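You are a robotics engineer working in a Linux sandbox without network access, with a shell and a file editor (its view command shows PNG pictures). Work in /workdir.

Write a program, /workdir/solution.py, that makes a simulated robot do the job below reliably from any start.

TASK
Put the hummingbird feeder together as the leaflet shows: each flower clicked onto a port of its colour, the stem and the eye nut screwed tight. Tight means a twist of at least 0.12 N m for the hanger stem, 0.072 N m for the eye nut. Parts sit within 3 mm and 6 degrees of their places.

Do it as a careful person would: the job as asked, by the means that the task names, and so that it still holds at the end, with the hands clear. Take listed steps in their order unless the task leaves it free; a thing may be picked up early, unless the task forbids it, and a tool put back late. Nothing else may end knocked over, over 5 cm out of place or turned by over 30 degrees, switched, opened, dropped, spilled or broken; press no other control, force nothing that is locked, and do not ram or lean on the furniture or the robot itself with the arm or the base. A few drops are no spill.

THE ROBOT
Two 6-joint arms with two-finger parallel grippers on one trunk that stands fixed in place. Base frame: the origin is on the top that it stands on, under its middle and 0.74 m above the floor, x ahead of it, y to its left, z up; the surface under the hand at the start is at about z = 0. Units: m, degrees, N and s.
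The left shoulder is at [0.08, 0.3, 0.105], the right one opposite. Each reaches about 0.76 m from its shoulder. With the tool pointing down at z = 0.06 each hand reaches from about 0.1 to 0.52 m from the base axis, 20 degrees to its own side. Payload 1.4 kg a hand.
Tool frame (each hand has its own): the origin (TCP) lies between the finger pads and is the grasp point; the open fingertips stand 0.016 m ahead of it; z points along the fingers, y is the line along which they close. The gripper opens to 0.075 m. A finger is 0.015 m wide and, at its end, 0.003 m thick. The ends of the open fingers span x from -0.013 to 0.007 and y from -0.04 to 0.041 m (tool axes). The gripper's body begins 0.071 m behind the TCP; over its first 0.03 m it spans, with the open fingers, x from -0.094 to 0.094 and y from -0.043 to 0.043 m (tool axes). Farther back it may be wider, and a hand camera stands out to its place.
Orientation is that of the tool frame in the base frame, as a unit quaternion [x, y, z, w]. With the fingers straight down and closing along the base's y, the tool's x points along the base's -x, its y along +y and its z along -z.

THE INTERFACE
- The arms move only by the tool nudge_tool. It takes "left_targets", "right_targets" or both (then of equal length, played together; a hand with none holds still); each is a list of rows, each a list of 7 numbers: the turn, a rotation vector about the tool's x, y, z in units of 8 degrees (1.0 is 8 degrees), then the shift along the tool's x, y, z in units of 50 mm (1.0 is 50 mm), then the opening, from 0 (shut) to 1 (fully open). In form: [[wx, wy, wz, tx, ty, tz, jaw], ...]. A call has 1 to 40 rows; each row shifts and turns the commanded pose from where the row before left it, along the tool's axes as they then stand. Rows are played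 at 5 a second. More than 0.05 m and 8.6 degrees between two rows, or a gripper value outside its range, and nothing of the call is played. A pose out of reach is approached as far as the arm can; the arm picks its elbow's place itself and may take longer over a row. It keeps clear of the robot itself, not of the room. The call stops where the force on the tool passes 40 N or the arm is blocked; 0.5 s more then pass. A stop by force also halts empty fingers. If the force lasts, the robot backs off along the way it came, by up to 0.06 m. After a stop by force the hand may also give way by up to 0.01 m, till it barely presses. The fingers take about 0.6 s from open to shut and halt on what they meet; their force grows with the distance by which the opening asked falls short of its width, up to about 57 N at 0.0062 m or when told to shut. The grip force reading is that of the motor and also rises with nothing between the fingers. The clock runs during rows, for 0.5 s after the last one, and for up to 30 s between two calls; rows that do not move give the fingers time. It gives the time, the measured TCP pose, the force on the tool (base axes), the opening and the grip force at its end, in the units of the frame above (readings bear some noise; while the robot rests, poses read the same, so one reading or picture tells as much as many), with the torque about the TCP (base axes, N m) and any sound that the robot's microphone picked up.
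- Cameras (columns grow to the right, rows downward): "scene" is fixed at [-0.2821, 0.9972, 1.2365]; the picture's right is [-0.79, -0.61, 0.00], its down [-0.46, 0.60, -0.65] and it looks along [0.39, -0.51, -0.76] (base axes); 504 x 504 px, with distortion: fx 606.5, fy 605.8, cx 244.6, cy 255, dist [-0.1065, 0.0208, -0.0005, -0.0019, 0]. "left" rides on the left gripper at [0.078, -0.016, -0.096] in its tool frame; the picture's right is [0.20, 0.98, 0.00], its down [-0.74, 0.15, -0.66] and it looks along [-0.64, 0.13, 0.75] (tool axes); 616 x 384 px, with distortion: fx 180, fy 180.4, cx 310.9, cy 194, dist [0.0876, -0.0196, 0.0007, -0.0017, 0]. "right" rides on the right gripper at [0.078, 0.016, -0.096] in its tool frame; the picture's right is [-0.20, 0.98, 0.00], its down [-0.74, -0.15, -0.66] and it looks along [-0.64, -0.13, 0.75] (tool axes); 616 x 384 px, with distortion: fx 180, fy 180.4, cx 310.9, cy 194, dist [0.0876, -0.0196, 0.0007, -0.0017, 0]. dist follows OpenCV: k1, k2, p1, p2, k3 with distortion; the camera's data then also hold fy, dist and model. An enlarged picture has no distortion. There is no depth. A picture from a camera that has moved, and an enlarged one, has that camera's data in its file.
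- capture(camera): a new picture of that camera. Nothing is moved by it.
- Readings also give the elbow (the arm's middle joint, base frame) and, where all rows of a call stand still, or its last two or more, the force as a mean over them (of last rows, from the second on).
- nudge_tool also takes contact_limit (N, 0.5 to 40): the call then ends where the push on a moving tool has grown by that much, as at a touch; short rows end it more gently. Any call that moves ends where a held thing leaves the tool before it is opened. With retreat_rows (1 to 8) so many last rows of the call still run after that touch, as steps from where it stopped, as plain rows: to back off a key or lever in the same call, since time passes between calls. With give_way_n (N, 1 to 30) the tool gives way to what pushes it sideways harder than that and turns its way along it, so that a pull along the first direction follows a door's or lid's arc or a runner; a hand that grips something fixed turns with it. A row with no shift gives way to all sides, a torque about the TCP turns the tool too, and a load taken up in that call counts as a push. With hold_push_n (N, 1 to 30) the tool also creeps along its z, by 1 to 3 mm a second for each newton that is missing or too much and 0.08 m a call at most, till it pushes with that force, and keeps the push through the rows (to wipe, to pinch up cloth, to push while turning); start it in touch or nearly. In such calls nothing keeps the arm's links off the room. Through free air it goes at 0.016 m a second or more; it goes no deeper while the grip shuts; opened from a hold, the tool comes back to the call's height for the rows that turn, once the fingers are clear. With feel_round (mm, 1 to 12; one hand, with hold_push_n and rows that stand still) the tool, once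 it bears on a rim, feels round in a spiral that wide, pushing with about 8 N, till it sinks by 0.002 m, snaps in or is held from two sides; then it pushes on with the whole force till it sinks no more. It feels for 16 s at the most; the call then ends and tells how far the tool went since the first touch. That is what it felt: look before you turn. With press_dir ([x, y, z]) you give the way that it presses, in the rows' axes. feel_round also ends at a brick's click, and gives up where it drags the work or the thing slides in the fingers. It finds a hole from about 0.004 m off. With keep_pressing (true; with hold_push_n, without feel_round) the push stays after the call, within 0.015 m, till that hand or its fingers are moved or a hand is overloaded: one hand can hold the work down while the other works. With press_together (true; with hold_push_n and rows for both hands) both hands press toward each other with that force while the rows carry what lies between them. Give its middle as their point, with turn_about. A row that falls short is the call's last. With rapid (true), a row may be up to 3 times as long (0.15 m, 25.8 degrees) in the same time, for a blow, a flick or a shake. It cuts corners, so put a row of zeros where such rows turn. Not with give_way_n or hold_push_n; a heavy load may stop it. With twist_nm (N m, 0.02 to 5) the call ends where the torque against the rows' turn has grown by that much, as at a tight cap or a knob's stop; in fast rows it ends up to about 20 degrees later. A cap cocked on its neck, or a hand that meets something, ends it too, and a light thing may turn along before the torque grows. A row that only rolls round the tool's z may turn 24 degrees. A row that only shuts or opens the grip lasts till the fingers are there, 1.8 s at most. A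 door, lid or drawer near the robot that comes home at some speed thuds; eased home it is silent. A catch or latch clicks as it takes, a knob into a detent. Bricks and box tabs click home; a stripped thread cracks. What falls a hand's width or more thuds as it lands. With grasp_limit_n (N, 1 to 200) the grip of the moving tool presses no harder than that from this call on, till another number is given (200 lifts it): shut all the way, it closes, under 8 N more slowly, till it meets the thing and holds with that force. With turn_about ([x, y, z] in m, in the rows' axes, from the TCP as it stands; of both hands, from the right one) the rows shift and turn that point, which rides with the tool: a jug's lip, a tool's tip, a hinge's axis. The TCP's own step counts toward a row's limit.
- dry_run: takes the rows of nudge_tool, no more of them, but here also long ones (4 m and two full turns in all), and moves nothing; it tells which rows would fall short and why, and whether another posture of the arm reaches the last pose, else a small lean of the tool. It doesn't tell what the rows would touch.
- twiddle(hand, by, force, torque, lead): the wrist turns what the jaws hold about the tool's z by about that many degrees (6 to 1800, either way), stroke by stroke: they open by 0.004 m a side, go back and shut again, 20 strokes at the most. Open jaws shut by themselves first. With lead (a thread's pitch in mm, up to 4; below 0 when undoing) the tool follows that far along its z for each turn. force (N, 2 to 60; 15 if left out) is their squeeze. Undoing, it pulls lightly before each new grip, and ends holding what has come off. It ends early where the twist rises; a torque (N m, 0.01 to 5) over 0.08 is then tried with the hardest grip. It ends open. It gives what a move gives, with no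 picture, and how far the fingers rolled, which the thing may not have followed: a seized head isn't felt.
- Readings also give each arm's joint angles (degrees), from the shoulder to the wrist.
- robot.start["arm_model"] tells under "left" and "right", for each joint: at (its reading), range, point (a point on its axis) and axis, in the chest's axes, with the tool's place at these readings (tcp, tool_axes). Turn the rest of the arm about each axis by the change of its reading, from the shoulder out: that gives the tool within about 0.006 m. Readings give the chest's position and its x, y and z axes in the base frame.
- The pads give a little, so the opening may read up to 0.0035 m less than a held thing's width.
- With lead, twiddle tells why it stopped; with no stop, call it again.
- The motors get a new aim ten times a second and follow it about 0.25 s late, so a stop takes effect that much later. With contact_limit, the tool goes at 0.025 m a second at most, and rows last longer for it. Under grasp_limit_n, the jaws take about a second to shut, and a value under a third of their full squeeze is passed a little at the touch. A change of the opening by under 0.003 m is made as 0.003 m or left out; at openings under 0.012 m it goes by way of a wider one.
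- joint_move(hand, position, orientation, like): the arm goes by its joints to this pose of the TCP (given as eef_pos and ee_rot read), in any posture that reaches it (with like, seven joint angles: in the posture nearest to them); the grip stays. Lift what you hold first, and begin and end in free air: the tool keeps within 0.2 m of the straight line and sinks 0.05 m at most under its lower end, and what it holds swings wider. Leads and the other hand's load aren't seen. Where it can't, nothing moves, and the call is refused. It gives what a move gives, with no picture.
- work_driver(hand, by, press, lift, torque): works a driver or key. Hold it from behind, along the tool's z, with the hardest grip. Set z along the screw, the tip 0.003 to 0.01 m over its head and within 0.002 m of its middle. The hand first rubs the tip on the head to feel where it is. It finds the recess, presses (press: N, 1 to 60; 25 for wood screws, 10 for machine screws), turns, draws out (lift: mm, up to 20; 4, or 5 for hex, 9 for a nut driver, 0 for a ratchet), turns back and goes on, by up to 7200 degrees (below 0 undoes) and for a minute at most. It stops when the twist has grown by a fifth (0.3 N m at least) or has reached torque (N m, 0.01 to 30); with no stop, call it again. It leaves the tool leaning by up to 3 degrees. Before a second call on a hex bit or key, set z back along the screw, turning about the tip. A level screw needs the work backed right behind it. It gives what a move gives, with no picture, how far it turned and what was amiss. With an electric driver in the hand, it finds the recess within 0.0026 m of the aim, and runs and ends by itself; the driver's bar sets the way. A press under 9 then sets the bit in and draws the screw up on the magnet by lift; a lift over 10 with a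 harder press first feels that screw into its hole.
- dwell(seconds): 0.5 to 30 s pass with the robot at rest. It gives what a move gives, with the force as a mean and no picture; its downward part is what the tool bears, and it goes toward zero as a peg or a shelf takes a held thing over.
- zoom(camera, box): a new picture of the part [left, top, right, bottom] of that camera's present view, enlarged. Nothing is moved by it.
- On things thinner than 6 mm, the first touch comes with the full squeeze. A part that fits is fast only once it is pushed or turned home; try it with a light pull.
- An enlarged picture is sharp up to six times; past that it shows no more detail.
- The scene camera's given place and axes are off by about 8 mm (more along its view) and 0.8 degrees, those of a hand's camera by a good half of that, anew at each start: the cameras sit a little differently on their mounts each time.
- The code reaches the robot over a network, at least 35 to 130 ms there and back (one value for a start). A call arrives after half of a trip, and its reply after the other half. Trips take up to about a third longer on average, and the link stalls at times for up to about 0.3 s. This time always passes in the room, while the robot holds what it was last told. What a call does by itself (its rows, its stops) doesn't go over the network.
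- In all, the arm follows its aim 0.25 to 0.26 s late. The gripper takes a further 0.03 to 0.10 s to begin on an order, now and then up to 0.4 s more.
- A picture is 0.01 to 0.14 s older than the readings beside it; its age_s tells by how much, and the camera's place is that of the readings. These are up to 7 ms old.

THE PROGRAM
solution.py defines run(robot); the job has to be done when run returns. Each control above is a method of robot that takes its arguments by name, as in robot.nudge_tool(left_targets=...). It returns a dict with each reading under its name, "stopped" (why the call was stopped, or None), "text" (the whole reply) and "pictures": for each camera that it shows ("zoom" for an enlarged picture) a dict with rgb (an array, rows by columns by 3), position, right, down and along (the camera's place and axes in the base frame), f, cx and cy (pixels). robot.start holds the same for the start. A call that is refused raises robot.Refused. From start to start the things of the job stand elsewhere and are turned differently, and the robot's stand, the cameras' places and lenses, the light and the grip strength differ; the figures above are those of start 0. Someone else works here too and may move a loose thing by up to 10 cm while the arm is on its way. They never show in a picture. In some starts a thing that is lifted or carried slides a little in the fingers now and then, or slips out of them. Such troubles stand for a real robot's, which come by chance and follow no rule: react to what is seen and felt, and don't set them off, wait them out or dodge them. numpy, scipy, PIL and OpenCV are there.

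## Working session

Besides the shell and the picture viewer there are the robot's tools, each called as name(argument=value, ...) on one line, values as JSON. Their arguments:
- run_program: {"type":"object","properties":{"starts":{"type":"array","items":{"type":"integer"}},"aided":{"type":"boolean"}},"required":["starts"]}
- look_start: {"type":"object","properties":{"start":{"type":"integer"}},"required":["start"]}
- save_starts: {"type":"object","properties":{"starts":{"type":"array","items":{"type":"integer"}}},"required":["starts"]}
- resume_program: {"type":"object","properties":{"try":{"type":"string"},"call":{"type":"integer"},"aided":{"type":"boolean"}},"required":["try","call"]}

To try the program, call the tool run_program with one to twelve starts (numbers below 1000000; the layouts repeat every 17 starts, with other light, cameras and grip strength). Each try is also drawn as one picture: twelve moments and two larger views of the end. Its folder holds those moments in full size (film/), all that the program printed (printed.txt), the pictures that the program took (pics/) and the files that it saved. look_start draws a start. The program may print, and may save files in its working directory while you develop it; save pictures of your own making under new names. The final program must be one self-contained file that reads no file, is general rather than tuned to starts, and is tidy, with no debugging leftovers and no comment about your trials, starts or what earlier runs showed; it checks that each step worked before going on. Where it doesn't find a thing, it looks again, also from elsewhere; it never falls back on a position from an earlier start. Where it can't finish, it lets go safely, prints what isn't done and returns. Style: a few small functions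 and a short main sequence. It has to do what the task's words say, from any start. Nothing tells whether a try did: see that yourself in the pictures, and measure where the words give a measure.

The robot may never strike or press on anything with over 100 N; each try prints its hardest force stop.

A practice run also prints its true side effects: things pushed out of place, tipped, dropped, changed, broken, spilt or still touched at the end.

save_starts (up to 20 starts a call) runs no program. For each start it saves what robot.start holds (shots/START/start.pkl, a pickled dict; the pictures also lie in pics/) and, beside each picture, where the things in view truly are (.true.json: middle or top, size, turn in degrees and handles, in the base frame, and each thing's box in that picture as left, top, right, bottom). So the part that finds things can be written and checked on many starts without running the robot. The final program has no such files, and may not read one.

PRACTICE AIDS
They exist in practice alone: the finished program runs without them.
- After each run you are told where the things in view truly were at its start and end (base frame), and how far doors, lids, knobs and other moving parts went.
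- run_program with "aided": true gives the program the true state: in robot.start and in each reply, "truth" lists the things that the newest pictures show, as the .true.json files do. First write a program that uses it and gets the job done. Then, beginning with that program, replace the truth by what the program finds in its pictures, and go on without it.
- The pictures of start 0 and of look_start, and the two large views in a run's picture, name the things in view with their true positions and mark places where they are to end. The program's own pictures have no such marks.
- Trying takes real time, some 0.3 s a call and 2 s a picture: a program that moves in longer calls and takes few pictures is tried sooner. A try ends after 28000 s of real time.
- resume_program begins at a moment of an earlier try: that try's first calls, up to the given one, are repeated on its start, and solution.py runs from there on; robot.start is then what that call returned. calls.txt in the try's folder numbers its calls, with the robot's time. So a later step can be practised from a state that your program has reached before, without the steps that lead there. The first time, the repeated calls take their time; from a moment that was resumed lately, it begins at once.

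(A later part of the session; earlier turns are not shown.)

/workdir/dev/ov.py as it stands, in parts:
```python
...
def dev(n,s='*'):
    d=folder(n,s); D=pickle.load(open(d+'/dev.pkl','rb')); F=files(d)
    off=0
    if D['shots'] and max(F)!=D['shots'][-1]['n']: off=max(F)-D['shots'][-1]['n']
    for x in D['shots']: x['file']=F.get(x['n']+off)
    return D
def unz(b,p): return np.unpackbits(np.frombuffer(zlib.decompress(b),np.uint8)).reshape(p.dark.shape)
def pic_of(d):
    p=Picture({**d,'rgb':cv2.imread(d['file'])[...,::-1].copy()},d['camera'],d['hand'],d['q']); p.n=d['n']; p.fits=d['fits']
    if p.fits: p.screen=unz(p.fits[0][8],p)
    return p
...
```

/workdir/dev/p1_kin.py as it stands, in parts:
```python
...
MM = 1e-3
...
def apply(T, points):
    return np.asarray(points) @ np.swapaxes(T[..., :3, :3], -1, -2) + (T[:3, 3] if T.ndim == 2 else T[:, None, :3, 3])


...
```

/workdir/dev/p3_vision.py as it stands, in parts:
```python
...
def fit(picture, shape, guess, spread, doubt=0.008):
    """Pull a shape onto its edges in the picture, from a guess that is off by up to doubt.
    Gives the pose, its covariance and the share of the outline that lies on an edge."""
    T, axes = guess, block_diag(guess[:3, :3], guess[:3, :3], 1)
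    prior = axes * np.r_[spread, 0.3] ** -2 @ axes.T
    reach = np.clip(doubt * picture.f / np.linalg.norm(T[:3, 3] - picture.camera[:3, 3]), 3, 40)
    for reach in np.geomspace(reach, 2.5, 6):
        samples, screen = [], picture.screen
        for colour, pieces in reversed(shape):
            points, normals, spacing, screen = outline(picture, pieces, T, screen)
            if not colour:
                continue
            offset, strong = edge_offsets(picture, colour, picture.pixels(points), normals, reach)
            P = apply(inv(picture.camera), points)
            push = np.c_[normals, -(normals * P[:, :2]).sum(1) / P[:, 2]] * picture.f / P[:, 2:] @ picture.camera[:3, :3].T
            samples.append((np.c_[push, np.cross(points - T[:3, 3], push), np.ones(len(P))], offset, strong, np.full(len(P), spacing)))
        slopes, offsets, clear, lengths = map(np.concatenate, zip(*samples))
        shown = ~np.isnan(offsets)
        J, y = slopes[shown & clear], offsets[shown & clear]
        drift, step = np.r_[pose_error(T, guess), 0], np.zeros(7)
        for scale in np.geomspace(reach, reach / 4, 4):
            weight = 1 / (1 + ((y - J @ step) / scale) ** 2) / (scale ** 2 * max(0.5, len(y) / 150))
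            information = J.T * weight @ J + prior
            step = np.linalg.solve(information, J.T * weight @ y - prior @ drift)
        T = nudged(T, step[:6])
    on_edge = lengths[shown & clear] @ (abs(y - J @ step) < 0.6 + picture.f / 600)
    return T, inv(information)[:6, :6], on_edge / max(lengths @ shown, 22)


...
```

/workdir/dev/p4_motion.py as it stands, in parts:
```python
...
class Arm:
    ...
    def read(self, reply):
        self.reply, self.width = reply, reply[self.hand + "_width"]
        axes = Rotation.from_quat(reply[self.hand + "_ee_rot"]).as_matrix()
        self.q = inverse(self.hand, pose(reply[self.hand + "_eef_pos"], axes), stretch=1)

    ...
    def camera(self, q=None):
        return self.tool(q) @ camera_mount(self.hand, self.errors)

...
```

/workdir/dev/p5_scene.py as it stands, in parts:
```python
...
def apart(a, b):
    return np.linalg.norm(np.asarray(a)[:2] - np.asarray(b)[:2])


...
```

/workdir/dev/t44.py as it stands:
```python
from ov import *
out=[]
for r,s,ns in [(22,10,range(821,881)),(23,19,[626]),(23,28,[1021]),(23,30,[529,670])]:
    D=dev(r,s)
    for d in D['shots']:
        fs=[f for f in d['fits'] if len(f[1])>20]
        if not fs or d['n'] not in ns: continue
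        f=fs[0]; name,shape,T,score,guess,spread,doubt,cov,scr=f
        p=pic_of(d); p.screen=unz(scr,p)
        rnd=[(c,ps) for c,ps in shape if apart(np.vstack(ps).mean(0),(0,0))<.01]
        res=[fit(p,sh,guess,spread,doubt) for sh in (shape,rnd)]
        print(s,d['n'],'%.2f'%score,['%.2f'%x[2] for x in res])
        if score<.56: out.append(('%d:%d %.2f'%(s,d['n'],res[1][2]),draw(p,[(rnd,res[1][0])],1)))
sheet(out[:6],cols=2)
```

View /tmp/a.png

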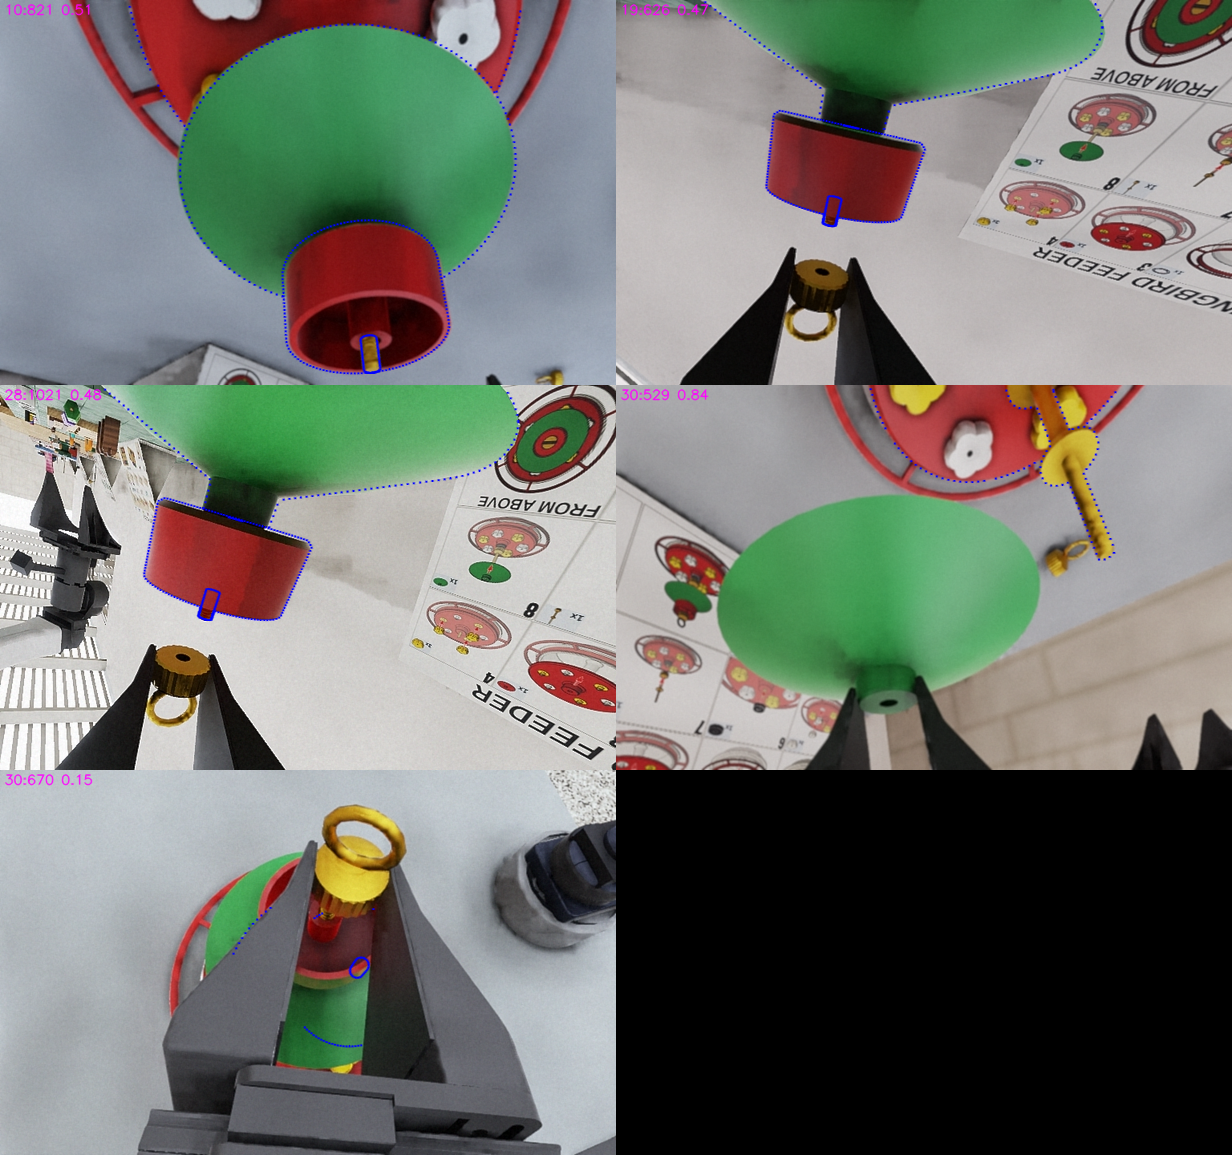

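```bash
cd /workdir/dev; python3 - <<'E'
def sub(f,a,b,n=1):
    s=open(f).read(); assert s.count(a)>=1,(f,a); assert n==0 or s.count(a)==n,(f,a,s.count(a)); open(f,'w').write(s.replace(a,b))
sub('p3_vision.py','''    reach = np.clip(doubt * picture.f / np.linalg.norm(T[:3, 3] - picture.camera[:3, 3]), 3, 40)
    for reach in np.geomspace(reach, 2.5, 6):
''','''    zoom = picture.f / np.linalg.norm(apply(T, np.vstack(shape[-1][1]).mean(0)) - picture.camera[:3, 3])  # pixels per m
    for reach in np.geomspace(np.clip(doubt * zoom, 3, 40), 2.5, 6):
''')
sub('p3_vision.py','(abs(y - J @ step) < 0.6 + picture.f / 600)','(abs(y - J @ step) < min(0.6 + 0.5 * MM * zoom, 2.1))')
E
python3 t44.py; cat >> t44.py <<'E'
v=[]
for r,s,a in [(23,19,627),(23,28,1022),(23,30,672)]:
    for d in dev(r,s)['shots']:
        for f in d['fits']:
            if d['n']>a and len(f[1])>20:
                p=pic_of(d); p.screen=unz(f[8],p); rnd=[(c,ps) for c,ps in f[1] if apart(np.vstack(ps).mean(0),(0,0))<.01]; v.append(fit(p,rnd,f[4],f[5],f[6])[2])
print(np.sort(v))
E
python3 t44.py | tail -3
```

```text
10 821 0.54 ['0.77', '0.81']
10 835 0.87 ['0.90', '0.90']
10 837 0.76 ['0.79', '0.79']
10 840 0.63 ['0.67', '0.67']
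10 846 0.74 ['0.86', '0.86']
10 849 0.71 ['0.77', '0.77']
10 855 0.77 ['0.82', '0.82']
10 858 0.56 ['0.67', '0.67']
10 864 0.83 ['0.89', '0.89']
10 867 0.77 ['0.78', '0.78']
10 871 0.79 ['0.81', '0.81']
10 874 0.71 ['0.82', '0.82']
19 626 0.48 ['0.63', '0.63']
28 1021 0.49 ['0.60', '0.60']
30 529 0.43 ['0.59', '0.86']
30 670 0.18 ['0.18', '0.18']
30 670 0.18 ['0.18', '0.18']
[0.01 0.03 0.04 0.04 0.04 0.04 0.04 0.04 0.05 0.05 0.05 0.05 0.05 0.06 0.06 0.06 0.06 0.06 0.06 0.06 0.06 0.06 0.07 0.07 0.07 0.07 0.07 0.07 0.07 0.07 0.07 0.07 0.08 0.08 0.09 0.1  0.1  0.1  0.1
 0.1  0.1  0.1  0.11 0.11 0.11 0.11 0.12 0.12 0.12 0.12 0.12 0.13 0.13 0.13 0.15 0.15 0.15 0.15 0.15 0.15 0.16 0.16 0.17 0.18 0.18 0.18 0.21 0.22 0.23]
```

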